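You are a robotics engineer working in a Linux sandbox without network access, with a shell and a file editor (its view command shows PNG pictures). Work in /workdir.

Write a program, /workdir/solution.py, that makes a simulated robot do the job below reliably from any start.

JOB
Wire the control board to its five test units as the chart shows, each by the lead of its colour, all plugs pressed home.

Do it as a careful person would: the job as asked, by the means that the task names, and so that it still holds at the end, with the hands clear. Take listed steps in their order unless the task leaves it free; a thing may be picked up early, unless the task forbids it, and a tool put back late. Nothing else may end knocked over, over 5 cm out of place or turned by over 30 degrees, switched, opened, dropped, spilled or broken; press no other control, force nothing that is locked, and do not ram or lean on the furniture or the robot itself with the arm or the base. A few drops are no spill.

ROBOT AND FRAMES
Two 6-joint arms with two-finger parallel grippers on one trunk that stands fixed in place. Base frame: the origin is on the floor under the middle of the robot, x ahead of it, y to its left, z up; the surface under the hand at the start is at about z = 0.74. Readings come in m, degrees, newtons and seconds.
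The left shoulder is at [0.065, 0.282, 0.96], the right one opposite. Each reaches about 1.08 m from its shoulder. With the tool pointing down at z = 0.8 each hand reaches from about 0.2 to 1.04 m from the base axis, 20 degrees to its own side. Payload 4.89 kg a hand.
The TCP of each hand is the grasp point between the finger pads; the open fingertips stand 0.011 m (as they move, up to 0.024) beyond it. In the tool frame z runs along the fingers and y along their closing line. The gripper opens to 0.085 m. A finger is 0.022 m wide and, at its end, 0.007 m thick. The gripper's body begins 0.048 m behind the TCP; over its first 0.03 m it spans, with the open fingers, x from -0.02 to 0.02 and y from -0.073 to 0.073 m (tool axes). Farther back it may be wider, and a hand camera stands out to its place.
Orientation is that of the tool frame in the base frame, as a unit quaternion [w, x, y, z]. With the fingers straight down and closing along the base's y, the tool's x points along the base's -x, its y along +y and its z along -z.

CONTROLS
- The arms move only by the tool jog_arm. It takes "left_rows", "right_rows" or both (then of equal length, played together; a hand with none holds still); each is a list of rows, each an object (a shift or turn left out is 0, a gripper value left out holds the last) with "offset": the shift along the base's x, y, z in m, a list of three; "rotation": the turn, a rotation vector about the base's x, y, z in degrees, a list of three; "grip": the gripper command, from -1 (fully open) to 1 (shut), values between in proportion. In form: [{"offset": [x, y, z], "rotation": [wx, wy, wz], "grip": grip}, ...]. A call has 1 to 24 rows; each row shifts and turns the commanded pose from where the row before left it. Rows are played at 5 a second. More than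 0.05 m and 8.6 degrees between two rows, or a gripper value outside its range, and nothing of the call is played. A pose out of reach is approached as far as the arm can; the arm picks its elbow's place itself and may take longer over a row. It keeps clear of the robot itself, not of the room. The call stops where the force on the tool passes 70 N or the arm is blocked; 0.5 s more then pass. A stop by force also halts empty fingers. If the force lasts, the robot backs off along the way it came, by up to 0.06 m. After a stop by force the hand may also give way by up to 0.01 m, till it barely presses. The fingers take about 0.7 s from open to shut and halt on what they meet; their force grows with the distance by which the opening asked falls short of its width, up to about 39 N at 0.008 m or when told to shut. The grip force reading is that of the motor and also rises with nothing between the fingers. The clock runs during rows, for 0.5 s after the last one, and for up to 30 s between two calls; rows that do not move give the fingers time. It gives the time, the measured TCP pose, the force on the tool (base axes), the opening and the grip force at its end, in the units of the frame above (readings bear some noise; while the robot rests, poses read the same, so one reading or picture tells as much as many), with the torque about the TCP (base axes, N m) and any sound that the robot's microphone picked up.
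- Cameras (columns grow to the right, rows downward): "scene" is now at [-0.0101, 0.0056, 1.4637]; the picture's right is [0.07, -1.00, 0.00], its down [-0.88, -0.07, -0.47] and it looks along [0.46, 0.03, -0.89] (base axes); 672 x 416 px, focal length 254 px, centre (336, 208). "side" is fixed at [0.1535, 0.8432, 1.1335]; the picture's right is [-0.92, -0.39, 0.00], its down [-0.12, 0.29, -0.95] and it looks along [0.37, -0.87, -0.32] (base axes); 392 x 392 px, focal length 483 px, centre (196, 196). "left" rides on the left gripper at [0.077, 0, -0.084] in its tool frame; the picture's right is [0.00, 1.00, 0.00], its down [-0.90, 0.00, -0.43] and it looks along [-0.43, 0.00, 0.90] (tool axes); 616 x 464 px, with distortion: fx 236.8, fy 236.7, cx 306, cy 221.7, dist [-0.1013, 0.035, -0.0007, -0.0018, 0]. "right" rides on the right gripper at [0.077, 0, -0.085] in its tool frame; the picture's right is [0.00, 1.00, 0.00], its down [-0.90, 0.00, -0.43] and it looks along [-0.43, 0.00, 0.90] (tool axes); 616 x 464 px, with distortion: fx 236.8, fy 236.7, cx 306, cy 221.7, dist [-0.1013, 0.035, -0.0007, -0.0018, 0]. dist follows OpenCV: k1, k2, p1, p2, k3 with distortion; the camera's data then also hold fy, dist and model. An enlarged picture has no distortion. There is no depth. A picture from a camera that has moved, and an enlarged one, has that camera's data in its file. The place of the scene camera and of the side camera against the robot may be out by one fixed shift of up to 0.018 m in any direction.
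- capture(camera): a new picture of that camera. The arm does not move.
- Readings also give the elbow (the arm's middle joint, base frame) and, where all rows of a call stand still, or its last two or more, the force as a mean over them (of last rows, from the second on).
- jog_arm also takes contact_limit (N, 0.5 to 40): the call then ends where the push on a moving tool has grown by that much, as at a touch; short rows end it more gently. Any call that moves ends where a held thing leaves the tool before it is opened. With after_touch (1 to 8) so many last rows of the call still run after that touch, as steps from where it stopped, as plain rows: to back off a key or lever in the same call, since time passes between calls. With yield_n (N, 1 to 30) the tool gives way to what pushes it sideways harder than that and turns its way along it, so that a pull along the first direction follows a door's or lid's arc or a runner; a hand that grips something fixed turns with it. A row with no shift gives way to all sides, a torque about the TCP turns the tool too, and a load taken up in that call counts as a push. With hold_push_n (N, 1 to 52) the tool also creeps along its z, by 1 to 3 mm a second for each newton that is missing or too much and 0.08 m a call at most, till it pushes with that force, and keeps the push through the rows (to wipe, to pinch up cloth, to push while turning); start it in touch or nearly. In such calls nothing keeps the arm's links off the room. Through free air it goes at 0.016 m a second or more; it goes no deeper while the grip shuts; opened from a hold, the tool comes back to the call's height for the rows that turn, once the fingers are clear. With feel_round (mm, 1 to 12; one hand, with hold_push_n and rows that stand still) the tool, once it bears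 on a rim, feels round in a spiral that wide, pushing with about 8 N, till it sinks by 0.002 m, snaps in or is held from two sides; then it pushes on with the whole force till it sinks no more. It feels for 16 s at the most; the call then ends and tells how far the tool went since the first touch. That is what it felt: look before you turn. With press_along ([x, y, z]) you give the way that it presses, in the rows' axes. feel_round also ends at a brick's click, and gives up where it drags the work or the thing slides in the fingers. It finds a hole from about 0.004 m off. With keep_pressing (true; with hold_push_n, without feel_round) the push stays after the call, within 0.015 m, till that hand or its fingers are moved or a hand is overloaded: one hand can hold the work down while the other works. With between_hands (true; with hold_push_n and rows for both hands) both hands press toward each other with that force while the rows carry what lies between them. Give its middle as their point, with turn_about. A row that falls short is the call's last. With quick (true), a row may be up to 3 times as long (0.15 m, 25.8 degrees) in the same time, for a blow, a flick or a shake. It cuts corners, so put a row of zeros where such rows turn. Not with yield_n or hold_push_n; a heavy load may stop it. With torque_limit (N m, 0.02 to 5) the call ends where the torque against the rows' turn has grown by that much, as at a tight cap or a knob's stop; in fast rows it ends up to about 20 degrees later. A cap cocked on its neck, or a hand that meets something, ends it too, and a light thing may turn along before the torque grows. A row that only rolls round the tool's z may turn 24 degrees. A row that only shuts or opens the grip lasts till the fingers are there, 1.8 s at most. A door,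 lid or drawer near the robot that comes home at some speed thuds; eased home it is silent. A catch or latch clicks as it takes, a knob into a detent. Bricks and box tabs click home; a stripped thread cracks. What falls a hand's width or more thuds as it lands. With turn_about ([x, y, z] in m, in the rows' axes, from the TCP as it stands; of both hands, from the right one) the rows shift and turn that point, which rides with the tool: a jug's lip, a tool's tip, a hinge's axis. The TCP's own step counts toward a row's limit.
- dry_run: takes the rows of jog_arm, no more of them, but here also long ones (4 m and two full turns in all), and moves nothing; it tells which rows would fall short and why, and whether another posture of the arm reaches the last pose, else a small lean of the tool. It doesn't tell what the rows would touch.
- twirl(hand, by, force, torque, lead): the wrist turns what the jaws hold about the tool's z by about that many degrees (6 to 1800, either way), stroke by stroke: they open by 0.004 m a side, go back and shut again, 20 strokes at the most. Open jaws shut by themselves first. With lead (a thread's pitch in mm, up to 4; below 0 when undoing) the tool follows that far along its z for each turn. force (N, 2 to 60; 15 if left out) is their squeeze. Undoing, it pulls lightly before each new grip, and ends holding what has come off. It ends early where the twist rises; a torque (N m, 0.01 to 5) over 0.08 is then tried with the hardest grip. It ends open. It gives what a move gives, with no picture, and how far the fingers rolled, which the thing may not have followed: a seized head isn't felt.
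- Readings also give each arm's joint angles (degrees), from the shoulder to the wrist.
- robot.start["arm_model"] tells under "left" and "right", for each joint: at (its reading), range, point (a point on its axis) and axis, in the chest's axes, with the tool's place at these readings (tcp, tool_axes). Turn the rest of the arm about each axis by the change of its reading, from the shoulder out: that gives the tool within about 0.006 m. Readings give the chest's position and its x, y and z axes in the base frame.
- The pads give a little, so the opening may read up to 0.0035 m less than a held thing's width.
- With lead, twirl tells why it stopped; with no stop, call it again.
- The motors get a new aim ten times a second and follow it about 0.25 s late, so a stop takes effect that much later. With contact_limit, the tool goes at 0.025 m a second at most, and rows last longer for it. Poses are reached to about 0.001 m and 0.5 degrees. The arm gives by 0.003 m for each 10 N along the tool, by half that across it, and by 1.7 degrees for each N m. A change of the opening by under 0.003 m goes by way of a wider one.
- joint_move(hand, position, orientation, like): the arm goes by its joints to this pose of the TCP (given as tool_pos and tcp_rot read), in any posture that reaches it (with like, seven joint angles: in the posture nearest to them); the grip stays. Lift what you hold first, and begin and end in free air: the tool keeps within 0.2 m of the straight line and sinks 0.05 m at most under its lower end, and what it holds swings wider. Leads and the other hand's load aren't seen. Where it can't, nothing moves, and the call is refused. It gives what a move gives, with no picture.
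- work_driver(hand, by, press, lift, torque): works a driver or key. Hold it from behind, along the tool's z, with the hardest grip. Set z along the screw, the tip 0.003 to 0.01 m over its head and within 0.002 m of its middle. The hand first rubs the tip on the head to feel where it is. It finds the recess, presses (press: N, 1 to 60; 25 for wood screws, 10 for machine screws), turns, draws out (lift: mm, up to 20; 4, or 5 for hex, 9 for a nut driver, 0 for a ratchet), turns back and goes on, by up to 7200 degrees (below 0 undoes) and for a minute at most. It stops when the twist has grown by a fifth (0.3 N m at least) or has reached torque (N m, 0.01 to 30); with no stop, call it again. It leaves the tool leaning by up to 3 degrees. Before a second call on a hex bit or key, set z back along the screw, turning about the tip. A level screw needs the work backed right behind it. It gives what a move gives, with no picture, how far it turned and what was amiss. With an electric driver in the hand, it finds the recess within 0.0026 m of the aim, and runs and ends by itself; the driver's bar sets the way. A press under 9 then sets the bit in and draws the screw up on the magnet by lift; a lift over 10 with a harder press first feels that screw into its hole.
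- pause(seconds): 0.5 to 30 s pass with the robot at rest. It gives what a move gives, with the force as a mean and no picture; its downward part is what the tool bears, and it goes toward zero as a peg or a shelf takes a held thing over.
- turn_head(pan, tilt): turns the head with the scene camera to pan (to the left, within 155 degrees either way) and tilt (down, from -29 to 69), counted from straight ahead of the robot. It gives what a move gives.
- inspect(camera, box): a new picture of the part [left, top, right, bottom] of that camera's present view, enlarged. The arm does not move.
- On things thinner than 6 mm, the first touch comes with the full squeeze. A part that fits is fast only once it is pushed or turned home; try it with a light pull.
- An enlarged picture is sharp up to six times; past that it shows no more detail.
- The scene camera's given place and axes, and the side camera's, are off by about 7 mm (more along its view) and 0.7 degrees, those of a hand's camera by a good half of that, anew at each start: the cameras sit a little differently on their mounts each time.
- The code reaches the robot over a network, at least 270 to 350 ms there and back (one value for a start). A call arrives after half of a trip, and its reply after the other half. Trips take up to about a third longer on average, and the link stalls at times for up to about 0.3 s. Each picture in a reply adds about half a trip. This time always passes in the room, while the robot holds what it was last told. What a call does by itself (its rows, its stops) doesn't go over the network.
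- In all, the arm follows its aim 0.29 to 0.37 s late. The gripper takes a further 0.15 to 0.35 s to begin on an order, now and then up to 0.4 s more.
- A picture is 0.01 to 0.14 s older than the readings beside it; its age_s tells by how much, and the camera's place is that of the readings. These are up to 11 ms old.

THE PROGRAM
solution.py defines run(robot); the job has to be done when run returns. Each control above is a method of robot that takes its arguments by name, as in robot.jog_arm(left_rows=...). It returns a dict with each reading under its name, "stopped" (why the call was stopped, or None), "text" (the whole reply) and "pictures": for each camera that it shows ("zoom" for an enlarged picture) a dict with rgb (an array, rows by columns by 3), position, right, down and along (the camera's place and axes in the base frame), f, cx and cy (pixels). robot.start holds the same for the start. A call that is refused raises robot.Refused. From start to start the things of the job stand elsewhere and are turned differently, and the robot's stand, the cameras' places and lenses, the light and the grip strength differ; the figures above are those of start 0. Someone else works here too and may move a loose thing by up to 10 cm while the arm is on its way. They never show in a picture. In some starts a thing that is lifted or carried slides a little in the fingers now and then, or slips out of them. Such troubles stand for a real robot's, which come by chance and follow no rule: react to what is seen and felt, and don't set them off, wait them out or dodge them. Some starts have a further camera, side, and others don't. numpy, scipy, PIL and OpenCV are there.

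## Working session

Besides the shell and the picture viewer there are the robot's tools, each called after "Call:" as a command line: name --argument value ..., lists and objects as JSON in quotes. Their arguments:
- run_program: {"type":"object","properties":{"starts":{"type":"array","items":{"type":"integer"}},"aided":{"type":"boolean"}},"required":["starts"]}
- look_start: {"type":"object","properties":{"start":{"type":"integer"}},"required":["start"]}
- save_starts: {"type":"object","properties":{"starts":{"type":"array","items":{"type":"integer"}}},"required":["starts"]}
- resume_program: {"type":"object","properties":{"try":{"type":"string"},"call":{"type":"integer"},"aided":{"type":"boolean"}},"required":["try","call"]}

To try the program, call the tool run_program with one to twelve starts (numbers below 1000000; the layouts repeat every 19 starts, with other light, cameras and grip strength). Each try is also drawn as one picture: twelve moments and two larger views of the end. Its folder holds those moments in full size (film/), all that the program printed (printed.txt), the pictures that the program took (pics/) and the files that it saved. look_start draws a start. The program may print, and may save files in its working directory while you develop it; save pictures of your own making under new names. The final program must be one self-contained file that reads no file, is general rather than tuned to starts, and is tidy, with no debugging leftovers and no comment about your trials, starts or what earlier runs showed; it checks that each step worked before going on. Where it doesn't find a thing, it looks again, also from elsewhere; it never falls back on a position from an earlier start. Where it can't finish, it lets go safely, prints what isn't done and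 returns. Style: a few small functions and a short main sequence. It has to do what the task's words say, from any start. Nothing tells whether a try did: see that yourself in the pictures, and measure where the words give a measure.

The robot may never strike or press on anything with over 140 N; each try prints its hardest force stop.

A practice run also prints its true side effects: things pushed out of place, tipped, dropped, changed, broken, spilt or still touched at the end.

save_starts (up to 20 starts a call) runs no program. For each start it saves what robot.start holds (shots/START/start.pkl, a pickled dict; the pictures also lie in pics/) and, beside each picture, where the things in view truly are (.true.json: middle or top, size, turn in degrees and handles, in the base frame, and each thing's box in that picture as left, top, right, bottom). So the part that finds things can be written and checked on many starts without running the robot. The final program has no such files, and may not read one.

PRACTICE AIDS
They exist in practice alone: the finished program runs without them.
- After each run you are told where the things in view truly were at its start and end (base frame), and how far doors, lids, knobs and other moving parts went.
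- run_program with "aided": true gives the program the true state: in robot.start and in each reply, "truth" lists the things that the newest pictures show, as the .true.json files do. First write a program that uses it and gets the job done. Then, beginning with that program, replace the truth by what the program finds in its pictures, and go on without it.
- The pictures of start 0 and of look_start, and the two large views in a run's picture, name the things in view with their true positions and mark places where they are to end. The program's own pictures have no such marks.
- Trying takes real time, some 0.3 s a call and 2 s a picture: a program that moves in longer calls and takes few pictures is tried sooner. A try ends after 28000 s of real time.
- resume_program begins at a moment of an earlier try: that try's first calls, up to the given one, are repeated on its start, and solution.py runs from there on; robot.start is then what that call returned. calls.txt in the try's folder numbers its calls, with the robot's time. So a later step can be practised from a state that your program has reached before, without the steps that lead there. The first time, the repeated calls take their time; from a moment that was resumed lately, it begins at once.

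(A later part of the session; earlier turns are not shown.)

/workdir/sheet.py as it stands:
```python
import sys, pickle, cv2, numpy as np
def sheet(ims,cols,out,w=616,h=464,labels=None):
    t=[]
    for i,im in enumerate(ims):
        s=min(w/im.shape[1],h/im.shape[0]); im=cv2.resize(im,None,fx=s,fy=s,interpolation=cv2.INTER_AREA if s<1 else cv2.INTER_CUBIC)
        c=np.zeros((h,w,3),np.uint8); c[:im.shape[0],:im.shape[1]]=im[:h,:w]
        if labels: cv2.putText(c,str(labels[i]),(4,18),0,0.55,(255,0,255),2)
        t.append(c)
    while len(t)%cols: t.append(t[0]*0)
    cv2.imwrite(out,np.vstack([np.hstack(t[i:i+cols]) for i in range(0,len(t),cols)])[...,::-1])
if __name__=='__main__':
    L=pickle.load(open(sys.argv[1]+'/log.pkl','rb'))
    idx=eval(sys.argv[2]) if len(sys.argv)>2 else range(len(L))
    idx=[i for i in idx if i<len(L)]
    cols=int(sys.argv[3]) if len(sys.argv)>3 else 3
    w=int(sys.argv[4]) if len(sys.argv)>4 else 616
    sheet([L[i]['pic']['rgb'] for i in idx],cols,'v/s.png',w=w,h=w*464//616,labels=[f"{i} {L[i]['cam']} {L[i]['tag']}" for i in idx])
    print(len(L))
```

```bash
cd /workdir && ls runs && ls runs/007_start1 runs/007_start1/pics && ls shots/0 shots/0/pics && cat shots/0/pics/*scene*.true.json | head -c 3000
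```

```text
002_start0
003_start0
004_start0
005_start0
006_start0
007_start1
007_start10
007_start11
007_start12
007_start2
007_start3
007_start4
007_start5
007_start6
007_start7
007_start8
007_start9
runs/007_start1:
calls.txt
film
film.png
log.pkl
pics
printed.txt
solution.py

runs/007_start1/pics:
000_left.json
000_left.png
000_right.json
000_right.png
000_scene.json
000_scene.png
000_side.json
000_side.png
003_scene.json
003_scene.png
004_zoom.json
004_zoom.png
006_left.json
006_left.png
009_zoom.json
009_zoom.png
011_zoom.json
011_zoom.png
014_zoom.json
014_zoom.png
016_zoom.json
016_zoom.png
019_zoom.json
019_zoom.png
021_left.json
021_left.png
024_left.json
024_left.png
025_scene.json
025_scene.png
027_zoom.json
027_zoom.png
030_zoom.json
030_zoom.png
032_zoom.json
032_zoom.png
035_zoom.json
035_zoom.png
037_zoom.json
037_zoom.png
040_zoom.json
040_zoom.png
shots/0:
pics
start.pkl

shots/0/pics:
000_left.json
000_left.png
000_left.true.json
000_right.json
000_right.png
000_right.true.json
000_scene.json
000_scene.png
000_scene.true.json
000_side.json
000_side.png
000_side.true.json
{"time_s": 0.0, "things": [{"name": "brown lead", "centre": [0.309, -0.127, 0.743], "corners": [[0.267, -0.186, 0.742], [0.301, -0.198, 0.742], [0.364, -0.058, 0.746], [0.32, -0.039, 0.746]], "top_z": 0.746, "box": [355, 207, 409, 241]}, {"name": "brown plug", "centre": [0.328, -0.02, 0.746], "size": [0.016, 0.013, 0.042], "yaw": -23.0, "tilt": 90, "foot_top_z": [0.74, 0.753], "box": [342, 213, 356, 221]}, {"name": "brown plug", "centre": [0.372, -0.039, 0.746], "size": [0.016, 0.013, 0.042], "yaw": -23.0, "tilt": 90, "foot_top_z": [0.74, 0.753], "box": [349, 201, 362, 209]}, {"name": "red lead", "centre": [0.236, -0.12, 0.744], "corners": [[0.212, -0.034, 0.746], [0.218, -0.187, 0.742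], [0.255, -0.192, 0.743], [0.259, -0.033, 0.746]], "top_z": 0.746, "box": [352, 238, 409, 259]}, {"name": "red plug", "centre": [0.211, -0.014, 0.746], "size": [0.016, 0.013, 0.042], "yaw": 1.0, "tilt": 90, "foot_top_z": [0.74, 0.753], "box": [338, 250, 352, 257]}, {"name": "red plug", "centre": [0.259, -0.013, 0.747], "size": [0.016, 0.013, 0.042], "yaw": 0.0, "tilt": 90, "foot_top_z": [0.74, 0.753], "box": [338, 234, 353, 241]}, {"name": "yellow lead", "centre": [0.297, 0.247, 0.743], "corners": [[0.23, 0.215, 0.742], [0.249, 0.196, 0.742], [0.379, 0.291, 0.746], [0.38, 0.296, 0.746]], "top_z": 0.746, "box": [246, 195, 276, 243]}, {"name": "yellow plug", "centre": [0.335, 0.322, 0.746], "size": [0.013, 0.013, 0.042], "yaw": -7.0, "tilt": 90, "foot_top_z": [0.74, 0.753], "box": [233, 204, 246, 210]}, {"name": "yellow plug", "centre": [0.383, 0.316, 0.746], "size": [0.013, 0.013, 0.042], "yaw": -8.0, "tilt": 90, "foot_top_z": [0.74, 0.753], "box": [239, 191, 252, 197]}, {"name": "white lead", "centre": [0.317, 0.134, 0.743], "corners": [[0.288, 0.07, 0.742], [0.323, 0.062, 0.742], [0.358, 0.211, 0.746], [0.312, 0.225, 0.746]], "top_z": 0.746, "box": [269, 203, 324, 228]}, {"name": "white plug", "centre": [0.318, 0.244, 0.746], "size": [0.013, 0.013, 0.042], "yaw": -16.0, "tilt": 90, "foot_top_z": [0.74, 0.753], "box": [257, 210, 270, 217]}, {"name": "white plug", "centre": [0.364, 0.231, 0.746], "size": [0.013, 0.013, 0.042], "yaw": -16.0, "tilt": 90, "foot_top_z": [0.74, 0.753], "box": [264, 198, 277, 205]}, {"name": "blue lead", "centre": [0.254, -0.037, 0.743], "corners": [[0.229, 0.049, 0.746], [0.236, -0.103, 0.742], [0.275, -0.105, 0.742], [0.277, 0.049, 0.746]], "top_z": 0.746, "box": [324, 230, 380, 250]}, {"name": "blue plug", "centre": [0.229, 0.069, 0.746], "size":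 [0.013, 0.013, 0.042], "yaw": 0.0, "tilt": 90, "foot_top_z": [0.74, 0.753], "box": [309, 242, 324, 248]}, {"name": "blue plug", "centre": [0.277, 0.069, 0.746], "size": [0.013, 0.013, 0.042], "yaw": 0.0, "tilt": 90, "foot_top_z": [0.74, 0.753], "box": [311, 227, 325, 233]}, {"name": "wiring chart", "centre": [0.68, -0.045, 0.873], "size": [0.42, 0.193, 0.265], "yaw": -95.0, "tilt": 0, "foot_top_z": [0.74, 1.005], "box": [300, 46, 441, 160]}]}
```

```bash
cd /workdir && python3 sheet.py runs/007_start1 "range(0,9)" 3 616
```

```text
17
```

View /workdir/v/s.png

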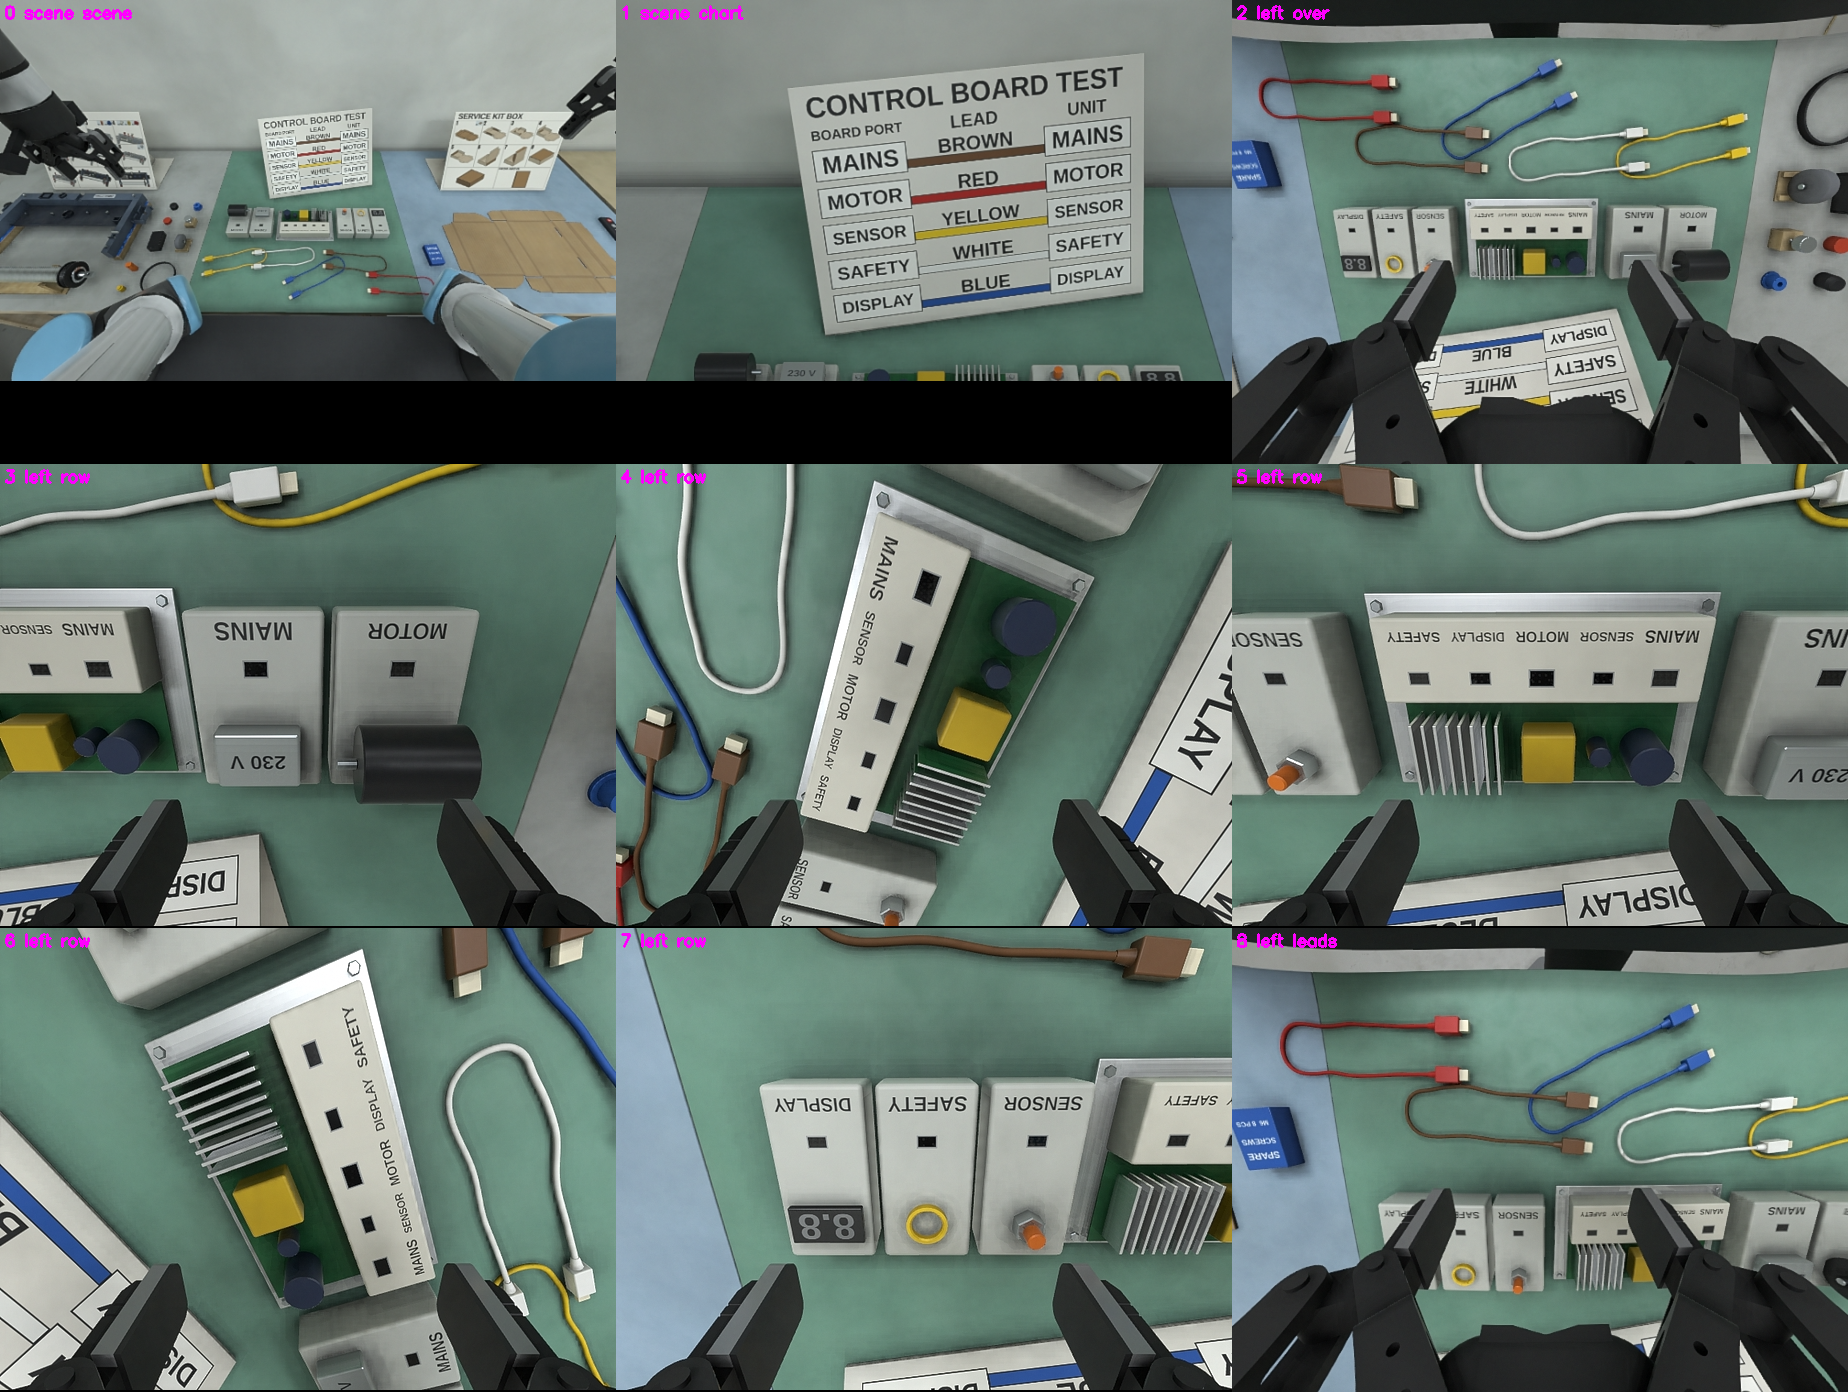

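```bash
cd /workdir && cat > t1.py <<'E'
import pickle, numpy as np
from sheet import sheet
ims=[];lab=[]
for s in range(1,13):
    L=pickle.load(open(f'runs/007_start{s}/log.pkl','rb'))
    ims.append(L[2]['pic']['rgb'][20:300,:]); lab.append(s)
sheet(ims,3,'v/s.png',w=616,h=280,labels=lab)
E
python3 t1.py
```

```text
(no output)
```

View /workdir/v/s.png

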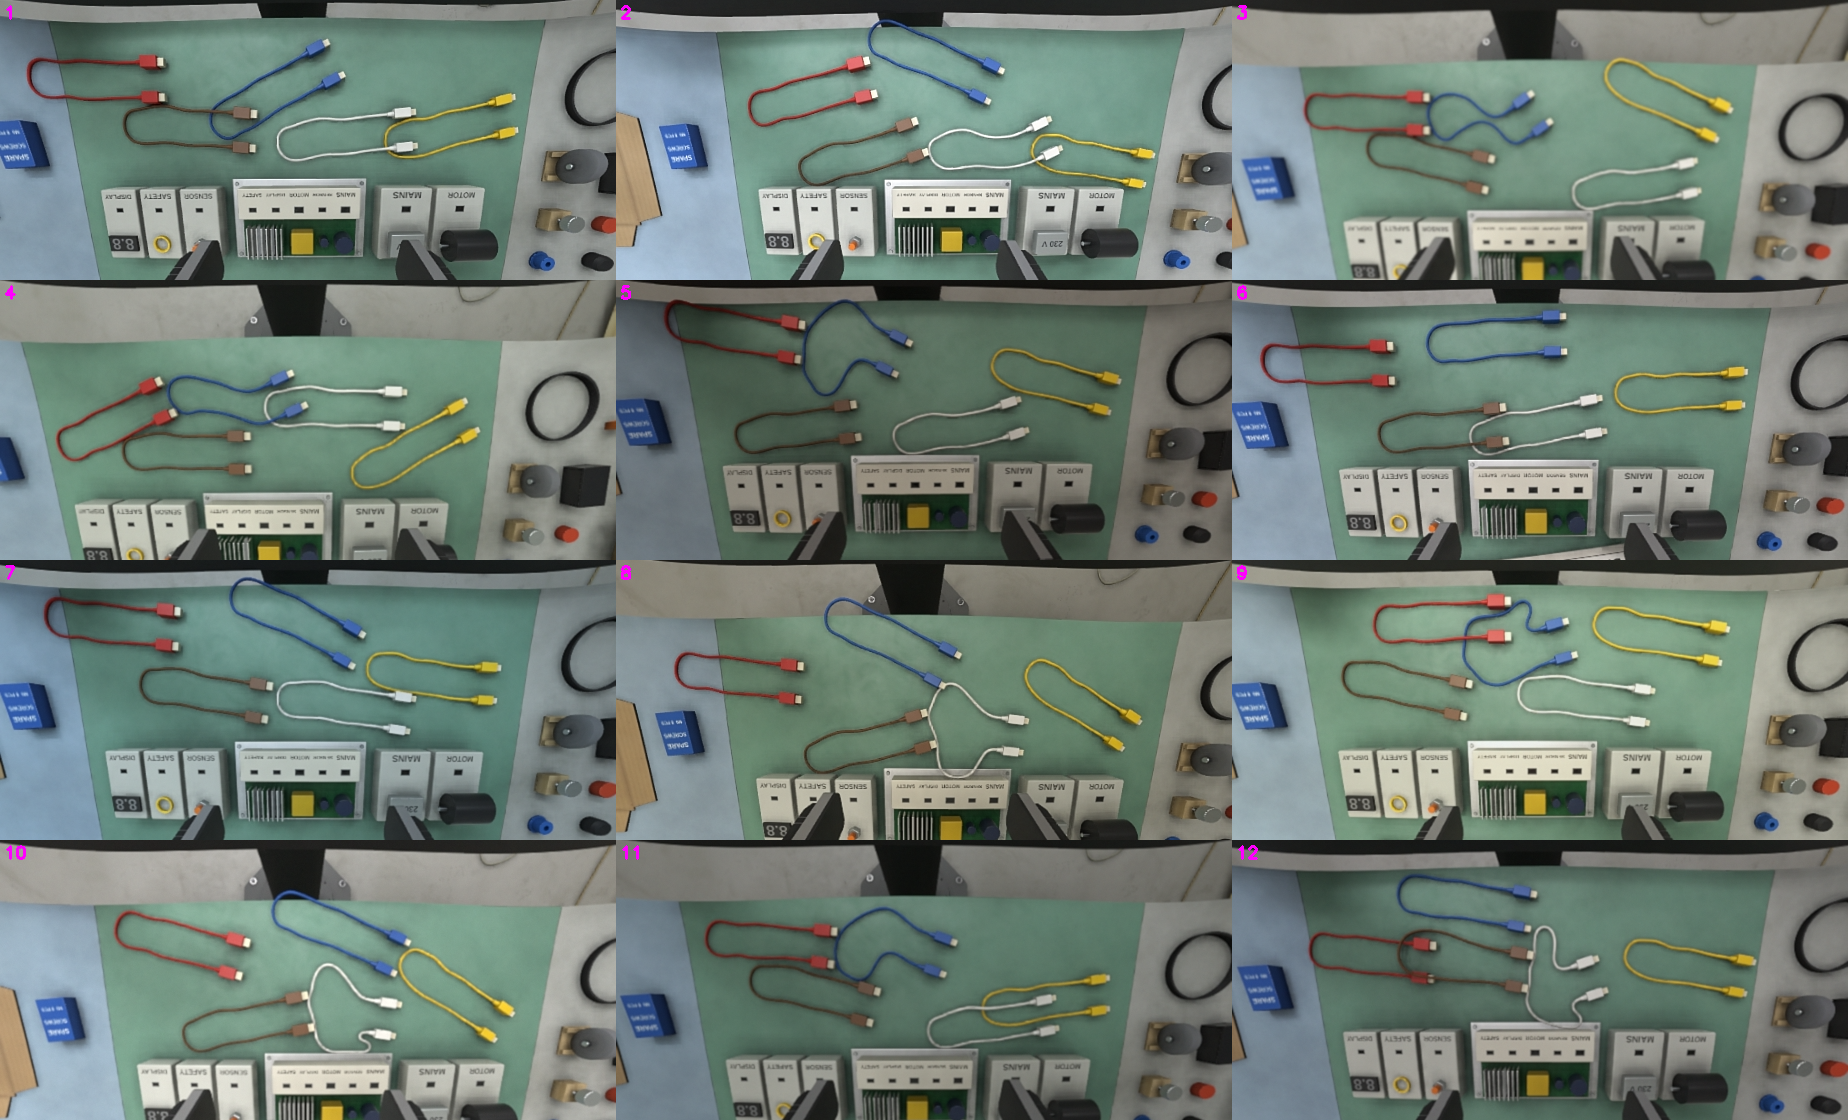

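```bash
cd /workdir && cat > t2.py <<'E'
import pickle, numpy as np
np.set_printoptions(precision=4,suppress=True,linewidth=200)
for s in (1,2,3,4,5,6,7,8):
    L=pickle.load(open(f'runs/007_start{s}/log.pkl','rb'))
    A=[];b=[]
    for l in L:
        if l['cam']!='left': continue
        p=l['pic'];M=np.stack([p['right'],p['down'],p['along']],1)
        A.append(np.hstack([M,np.eye(3)]));b.append(np.array(p['position'])-l['r']['left_tool_pos'])
    A=np.vstack(A);b=np.hstack(b);x=np.linalg.lstsq(A,b,rcond=None)[0]
    print(s,x*1e3,np.abs(A@x-b).reshape(-1,3).max(1)*1e3)
    if s<3:
      for i in (0,1,2,3,11):
        print({k:v for k,v in L[i]['pic'].items() if k not in('rgb','position','right','down','along')},L[i]['box'],L[i]['pic']['rgb'].shape)
E
python3 t2.py
cat > t1.py <<'E'
import pickle, numpy as np
from sheet import sheet
ims=[];lab=[]
for s in range(1,13):
    L=pickle.load(open(f'runs/007_start{s}/log.pkl','rb'))
    ims.append(L[1]['pic']['rgb']); lab.append(s)
sheet(ims,4,'v/s.png',w=500,h=310,labels=lab)
E
python3 t1.py
```

```text
1 [  -0.0841  -32.8274 -110.1749    0.5067    0.1138   -0.3772] [0.291  0.1326 0.1982 0.0853 0.2805 0.1271 0.1988 0.0762 0.1657 0.2093 0.1426 0.0792 0.207  0.228 ]
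{'f': 258.2, 'cx': 336.0, 'cy': 208.0, 'age_s': 0.13} None (416, 672, 3)
{'f': 803.4, 'cx': 357.8, 'cy': 338.7, 'age_s': 0.123} [221, 107, 437, 225] (416, 672, 3)
{'f': 236.8, 'cx': 306.0, 'cy': 221.7, 'fy': 236.7, 'dist': array([-0.1013,  0.035 , -0.0007, -0.0018,  0.    ]), 'model': 'radial', 'age_s': 0.129} None (464, 616, 3)
{'f': 337.4, 'cx': 305.9, 'cy': 279.6, 'age_s': 0.109} [106, 40, 506, 340] (462, 616, 3)
{'f': 688.5, 'cx': 524.7, 'cy': 375.5, 'age_s': 0.116} [136, 100, 336, 250] (462, 616, 3)
2 [   0.0053  -32.8241 -109.8159   -0.0884    0.6709    0.0187] [0.3052 0.2355 0.2232 0.0604 0.1795 0.2151 0.1817 0.4573 0.1423 0.3511 0.343  0.1009 0.315  0.3498]
{'f': 283.4, 'cx': 336.0, 'cy': 208.0, 'age_s': 0.102} None (416, 672, 3)
{'f': 800.2, 'cx': 358.6, 'cy': 337.9, 'age_s': 0.12} [209, 97, 447, 227] (416, 672, 3)
{'f': 236.8, 'cx': 306.0, 'cy': 221.7, 'fy': 236.7, 'dist': array([-0.1013,  0.035 , -0.0007, -0.0018,  0.    ]), 'model': 'radial', 'age_s': 0.111} None (464, 616, 3)
{'f': 337.4, 'cx': 305.9, 'cy': 279.6, 'age_s': 0.124} [106, 40, 506, 340] (462, 616, 3)
{'f': 688.5, 'cx': 524.7, 'cy': 375.5, 'age_s': 0.115} [136, 100, 336, 250] (462, 616, 3)
3 [   0.0329  -32.8854 -109.4104   -0.4781   -0.0491    0.3919] [0.1584 0.228  0.1197 0.1211 0.1121 0.16   0.256  0.1921 0.2007 0.1511 0.3425 0.2568 0.2302 0.3067]
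4 [  -0.0328  -33.0668 -109.4322    0.2239   -0.6166    0.3547] [0.3556 0.2089 0.1949 0.1382 0.2088 0.249  0.1588 0.2191 0.1846 0.1458 0.1584 0.0948 0.2387 0.1426]
5 [  -0.1024  -32.8244 -109.6542   -0.5979    0.1019    0.2643] [0.1855 0.1825 0.2153 0.1995 0.3772 0.0459 0.2499 0.1877 0.3053 0.2106 0.1661 0.2181 0.2222 0.2054]
6 [   0.0101  -32.911  -109.7874   -0.5523    0.0684    0.1917] [0.1571 0.3126 0.2062 0.1941 0.2374 0.1943 0.1035 0.1751 0.1595 0.2076 0.3128 0.1922 0.091  0.3215]
7 [  -0.0819  -32.8189 -109.8067    0.2123    0.4626    0.009 ] [0.5936 0.2341 0.665  0.3102 0.3569 0.1203 0.2932 0.1977 0.2837 0.1343 0.2318 0.2477 0.1361 0.2664]
8 [   0.1799  -33.5451 -109.9161    0.6527    0.3128   -0.0539] [0.3335 0.2821 0.2491 0.1435 0.2393 0.0757 0.2276 0.1635 0.1417 0.0715 0.2022 0.245  0.396  0.3994]
```

View /workdir/v/s.png

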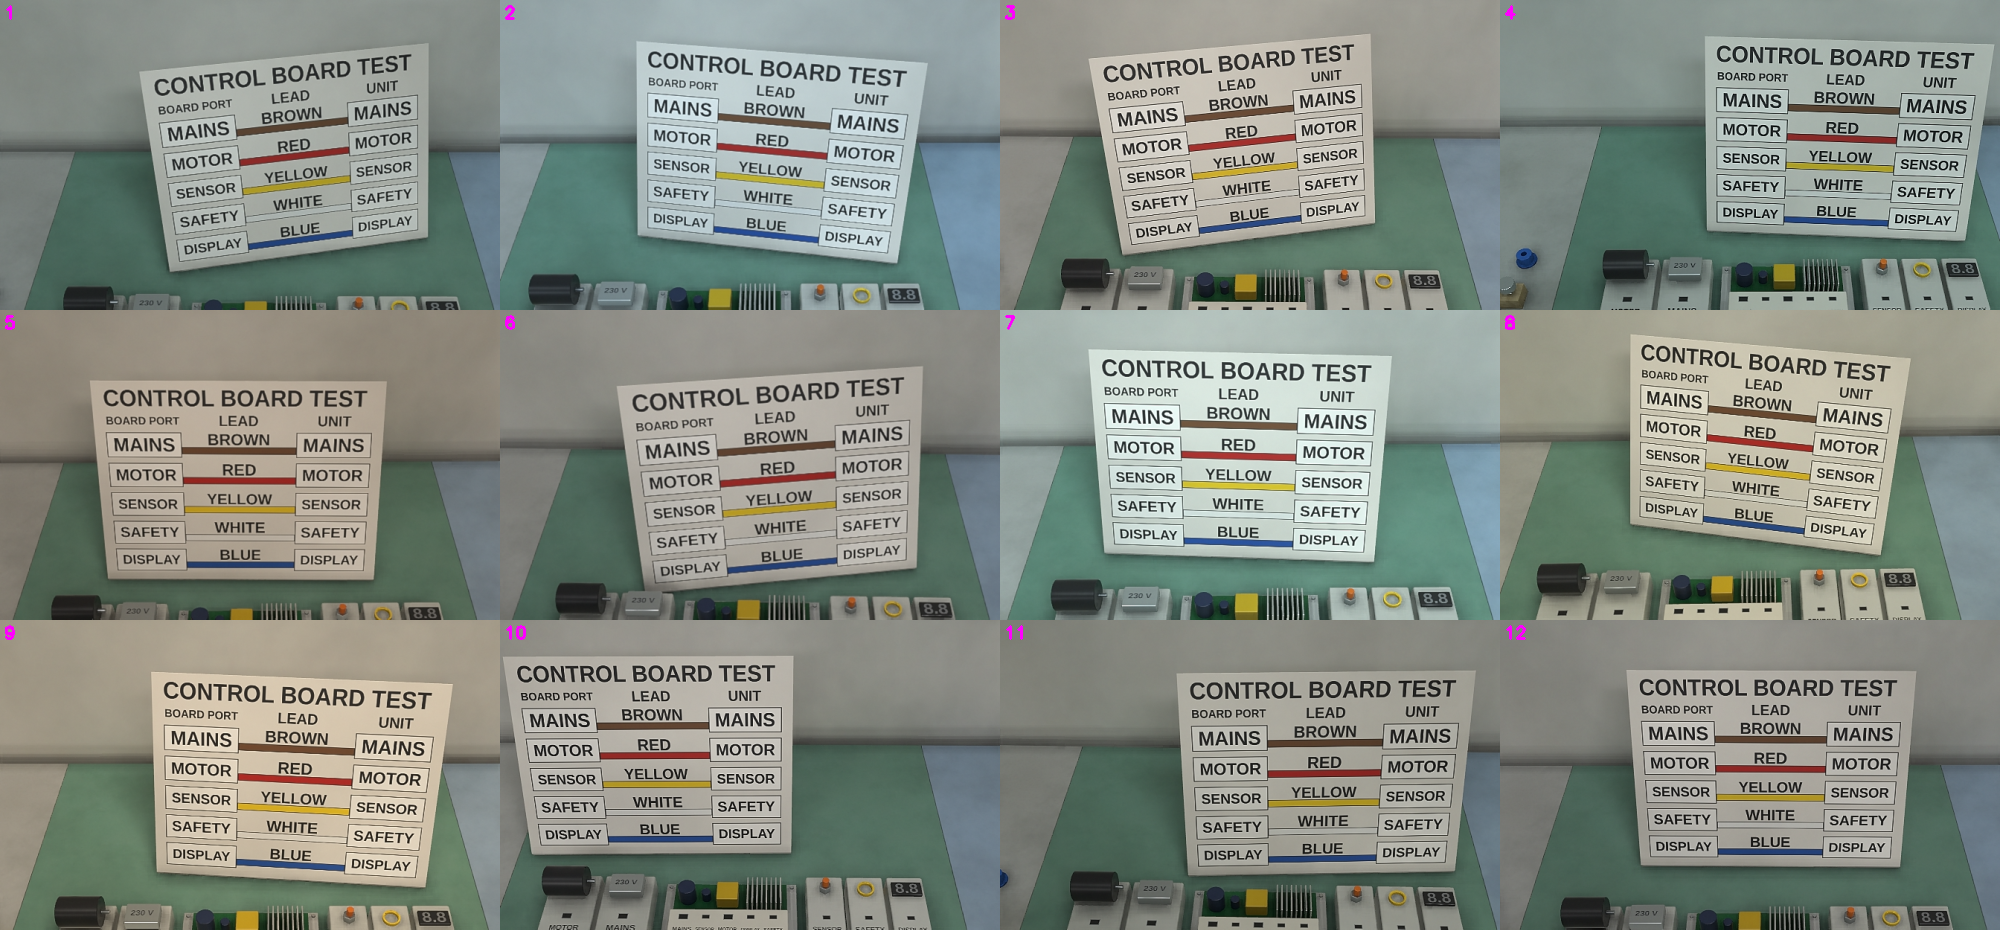

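```bash
mkdir -p /workdir/src && cd /workdir && cat > src/a_base.py <<'E'
"""Wire the control board to its five test units as the chart shows."""
import cv2
import numpy as np
from scipy.optimize import least_squares, linear_sum_assignment
from scipy.spatial.transform import Rotation

X, Y, Z = np.eye(3)
TABLE_Z = 0.74            # rough height of the bench; the survey measures it
SOCKET_HEIGHT = 0.037     # socket mouths above the bench


class Trouble(Exception):
    """A step did not work."""


def unit(v):
    return v / np.linalg.norm(v)


def turn(axis, degrees):
    return Rotation.from_rotvec(np.asarray(axis, float) * degrees, degrees=True).as_matrix()


def tool_axes(yaw, lean):
    """Tool pointing down, its fingers swung ahead by lean, then all turned by yaw."""
    return turn(Z, yaw) @ turn(Y, -lean) @ np.diag([-1.0, 1.0, -1.0])


class View:
    """An undistorted picture with the place of its camera."""

    def __init__(self, picture):
        self.rgb = picture["rgb"].astype(np.float32)
        self.f = picture["f"]
        self.centre = np.array([picture["cx"], picture["cy"]]) - 0.5
        self.place = np.array(picture["position"], float)
        self.axes = np.array([picture[k] for k in ("right", "down", "along")], float).T
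        self.given = self.place, self.axes

    def correct(self, error):
        """Apply a mounting error: shift and turn in the camera's axes, shift in the base's."""
        place, axes = self.given
        self.place = place + axes @ error[:3] + error[6:]
        self.axes = axes @ Rotation.from_rotvec(error[3:6]).as_matrix()
        return self

    def pixel(self, points):
        local = (points - self.place) @ self.axes
        return self.centre + self.f * local[..., :2] / np.maximum(local[..., 2:], 1e-3)

    def point(self, pixel, height):
        ray = self.axes @ np.append((np.asarray(pixel) - self.centre) / self.f, 1)
        return self.place + ray * (height - self.place[2]) / ray[2]

    def sees(self, points, margin=0):
        pixel = self.pixel(points)
        return ((pixel >= margin) & (pixel <= np.array(self.rgb.shape[1::-1]) - 1 - margin)).all(-1)

    def sample(self, points, image=None):
        """The picture's values at a two-dimensional array of points in the room."""
        pixel = self.pixel(points).astype(np.float32)
        image = self.rgb if image is None else image
        return cv2.remap(image, pixel, None, cv2.INTER_LINEAR, borderMode=cv2.BORDER_REPLICATE)


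def plan_grid(centre, half_x, half_y, step):
    """Points of a level rectangle, laid out as the robot would read it."""
    rows, columns = round(half_x / step), round(half_y / step)
    down, right = np.mgrid[-rows:rows + 1, -columns:columns + 1]
    return centre - step * (down[..., None] * X + right[..., None] * Y)


def disc(size):
    return cv2.getStructuringElement(cv2.MORPH_ELLIPSE, (int(size) | 1,) * 2)


def ink(rgb, size):
    """How much darker each pixel is than the surface around it, from 0 to 1."""
    grey = cv2.GaussianBlur(rgb.mean(2), (0, 0), 0.6)
    paper = cv2.morphologyEx(grey, cv2.MORPH_CLOSE, np.ones((size, size), np.uint8))
    return 1 - (grey + 1) / (paper + 1)


E
cat > src/b_survey.py <<'E'
# ---------------------------------------------------------------- chart, sockets and labels

def word_shape(rgb):
    """A printed word, cut to its bounds and scaled so that two prints can be compared."""
    dark = ink(rgb, 15)
    count, parts, stats, _ = cv2.connectedComponentsWithStats(np.uint8(dark > 0.5 * dark.max()))
    letters = [i for i in range(1, count)
               if 0.6 * stats[1:, 3].max() < stats[i, 3] and stats[i, 2] > 1]
    left, top, width, height = cv2.boundingRect(np.uint8(np.isin(parts, letters)))
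    shape = cv2.resize(dark[top:top + height, left:left + width], (72, 14), interpolation=cv2.INTER_AREA)
    shape = cv2.GaussianBlur(shape, (0, 0), 1.0)
    return unit((shape - shape.mean()).ravel())


def chart_boxes(rgb):
    """Corners of the outlined name boxes, clockwise from the top left."""
    for level in (0.12, 0.08, 0.16, 0.05):
        outlines, _ = cv2.findContours(np.uint8(ink(rgb, 7) < level), cv2.RETR_LIST, cv2.CHAIN_APPROX_NONE)
        boxes = []
        for outline in outlines:
            hull = cv2.convexHull(outline)
            corners = cv2.approxPolyDP(hull, 0.03 * cv2.arcLength(hull, True), True)[:, 0]
            short, long = sorted(cv2.minAreaRect(hull)[1])
            if len(corners) == 4 and short > 14 and 2.2 < long / short < 4 \
                    and cv2.contourArea(outline) > 0.7 * short * long:
                offsets = (corners - corners.mean(0)) / [3, 1]
                boxes.append(np.float32(corners[np.argsort(np.arctan2(*offsets.T[::-1]))]))
        if len(boxes) >= 10:
            size = np.median([cv2.contourArea(box) for box in boxes])
            boxes = [box for box in boxes if 0.6 < cv2.contourArea(box) / size < 1.6]
        if len(boxes) == 10:
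            return boxes
    raise Trouble("the chart's boxes were not found")


def box_word(rgb, box):
    frame = np.float32([[-2, -3], [122, -3], [122, 43], [-2, 43]])
    return word_shape(cv2.warpPerspective(rgb, cv2.getPerspectiveTransform(box, frame), (120, 40)))


def read_chart(rgb):
    """The chart's lines as {colour: (shape of the port's name, shape of the unit's name)}."""
    boxes = sorted(chart_boxes(rgb), key=lambda box: box[:, 0].mean())
    ports, units = (sorted(side, key=lambda box: box[:, 1].mean()) for side in (boxes[:5], boxes[5:]))
    misfits = []
    for port, device in zip(ports, units):
        u, v = np.linspace(port[1:3].mean(0), device[[0, 3]].mean(0), 30)[4:-4].round().astype(int).T
        bar = np.median([rgb[v + lower, u] for lower in (0, 1, 2, 3)], axis=(0, 1))
        left, top, width, height = cv2.boundingRect(port)
        paper = np.percentile(rgb[top:top + height, left:left + width], 75, axis=(0, 1))
        misfits.append([np.linalg.norm(bar / paper - np.array(tint)) for tint in TINTS.values()])
    _, colours = linear_sum_assignment(misfits)
    return {list(TINTS)[c]: (box_word(rgb, port), box_word(rgb, device))
            for c, port, device in zip(colours, ports, units)}


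def socket_marks(view, height):
    """Middles of the small dark rectangles on light faces that lie at this height."""
    step = 0.0005
    grid = plan_grid(view.point(np.array(view.rgb.shape[1::-1]) / 2, height), 0.2, 0.4, step)
    plan = view.sample(grid)
    dark = ink(plan, 25)
    outlines, _ = cv2.findContours(np.uint8(dark > 0.17), cv2.RETR_LIST, cv2.CHAIN_APPROX_NONE)
    marks = []
    for outline in outlines:
        left, top, width, depth = cv2.boundingRect(outline)
        if not (17 <= width <= 34 and 9 <= depth <= 24 and 1.15 < width / depth < 2.2
                and cv2.contourArea(outline) > 0.72 * (width - 1) * (depth - 1) and min(left, top) > 8):
            continue
        around = np.s_[top - 8:top + depth + 8, left - 8:left + width + 8]
        rim = np.ones(dark[around].shape, bool)
        rim[4:-4, 4:-4] = False
        face = np.median(plan[around][rim], 0)
        if dark[around][rim].mean() < 0.06 and face.min() > 0.75 * face.max() and view.sees(grid[around]).all():
            weight = np.clip(dark[around] * 6 - 0.6, 0, 1) * ~rim
            marks.append(np.tensordot(weight, grid[around], 2) / weight.sum())
    return marks


def in_one_row(marks):
    """The most marks that stand on one line across the bench, from right to left."""
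    marks = np.reshape(sorted(marks, key=lambda mark: mark[1]), (-1, 3))
    best = marks[:0]
    for i, first in enumerate(marks):
        for last in marks[i + 1:]:
            along = unit(last - first)
            row = marks[np.abs((marks - first) @ np.cross(Z, along)) < 0.004]
            if along[1] > 0.95 and len(row) > len(best):
                best = row
    return best


def adjust(views, sockets, offset):
    """Sockets and the hand camera's mounting error that agree best with all the views."""
    sightings = []
    for view in views:
        for mark in socket_marks(view, sockets[:, 2].mean()):
            gaps = np.linalg.norm(sockets - mark, axis=1)
            if gaps.min() < 0.014:
                sightings.append((view, gaps.argmin(), view.pixel(mark)))
    if np.bincount([index for _, index, _ in sightings], minlength=len(sockets)).min() < 1:
        raise Trouble("a socket was not seen from near")

    def misfit(values):
        error, places = np.r_[values[:6], offset], values[6:].reshape(-1, 3)
        pixels = [view.correct(error).pixel(places[index]) - seen for view, index, seen in sightings]
        level = places[:, 2] - places[:, 2].mean()
        return np.r_[np.ravel(pixels), level / 0.001, values[:3] / 0.02, values[3:6] / 0.03]

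    fit = least_squares(misfit, np.r_[np.zeros(6), sockets.ravel()], loss="soft_l1", f_scale=0.4, x_scale=0.001)
    if np.median(np.abs(fit.fun)) > 0.6:
        raise Trouble("the views of the sockets disagree")
    return fit.x[6:].reshape(-1, 3), np.r_[fit.x[:6], offset]


def label_shape(views, socket, half_width):
    """The word printed before a socket, from the view that shows it largest."""
    grid = plan_grid(socket - LABEL_BEFORE * X, 0.0075, half_width, 0.0003)
    showing = [view for view in views if view.sees(grid).all()]
    if not showing:
        raise Trouble("a label was not seen")
    view = max(showing, key=lambda v: cv2.contourArea(np.float32(v.pixel(grid[[0, 0, -1, -1], [0, -1, -1, 0]]))))
    return word_shape(view.sample(grid))


def assign_sockets(chart, sockets, views):
    """{colour: (board port, unit socket)}; the board's ports are the five closest together."""
    first = np.argmin(sockets[4:, 1] - sockets[:-4, 1])
    on_board = np.isin(np.arange(10), np.arange(first, first + 5))
    sides = []
    for side, group in enumerate((sockets[on_board], sockets[~on_board])):
        half_width = min(np.diff(group[:, 1]).min() / 2, 0.024)
        labels = [label_shape(views, socket, half_width) for socket in group]
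        likeness = np.array([[words[side] @ label for label in labels] for words in chart.values()])
        rows, columns = linear_sum_assignment(-likeness)
        if (likeness.argmax(1) != columns).sum() > 1 or likeness[rows, columns].mean() < 0.6:
            raise Trouble("the labels do not match the chart")
        sides.append(group[columns])
    return dict(zip(chart, zip(*sides)))


E
cat > t3.py <<'E'
import pickle, sys
src=open('src/a_base.py').read()+'''
LABEL_BEFORE=0.024
TINTS={"brown":(0.5,0.33,0.22),"red":(0.8,0.18,0.16),"yellow":(0.95,0.8,0.2),"white":(1,1,1),"blue":(0.16,0.32,0.7)}
'''+open('src/b_survey.py').read()
exec(src)
from sheet import sheet
np.set_printoptions(precision=3,suppress=True,linewidth=200)
def undist(p):
    K=np.array([[p['f'],0,p['cx']-.5],[0,p['fy'],p['cy']-.5],[0,0,1]])
    q=dict(p); q['rgb']=cv2.undistort(p['rgb'],K,p['dist']); return q
ims=[]
for s in range(1,13):
    L=pickle.load(open(f'runs/007_start{s}/log.pkl','rb'))
    chart=read_chart(L[1]['pic']['rgb'].astype(np.float32))
    print(s,list(chart))
    v=View(undist(L[2]['pic']))
    row=in_one_row(socket_marks(v,0.777)); print(len(row),end=' ')
    V=[View(L[i]['pic']) for i in range(3,8)]
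    print([len(socket_marks(v,0.777)) for v in V])
    if len(row)!=10:
        m=[x for i in (0,2,4) for x in socket_marks(V[i],0.777)]; row=[]
        for x in in_one_row(m):
            if not row or x[1]-row[-1][1]>0.015: row.append(x)
        row=np.array(row)
    S,e=adjust(V,row,np.zeros(3)); print(e[:3]*1e3,np.degrees(e[3:6]),S.mean(0),S[:,0].std()*1e3,S[:,2].std()*1e3,(S[:,1]-S[5,1])*1e3)
    try:
        A=assign_sockets(chart,S,V); print({k:[int(np.argmin(np.abs(S[:,1]-q[1]))) for q in v] for k,v in A.items()})
    except Trouble as t: print(t)
    ims.append(np.hstack([V[i].sample(plan_grid(S[k],0.045,h,0.0004)) for i,k,h in((0,8,0.11),(2,5,0.09),(4,1,0.09))]).astype(np.uint8))
sheet(ims[:8],1,'v/s.png',w=1460,h=230)
E
time python3 t3.py
```

```text
Traceback (most recent call last):
  File "/workdir/t3.py", line 15, in <module>
    chart=read_chart(L[1]['pic']['rgb'].astype(np.float32))
  File "<string>", line 129, in read_chart
  File "<string>", line 119, in chart_boxes
Trouble: the chart's boxes were not found

real	0m0.635s
user	0m0.607s
sys	0m0.106s
```

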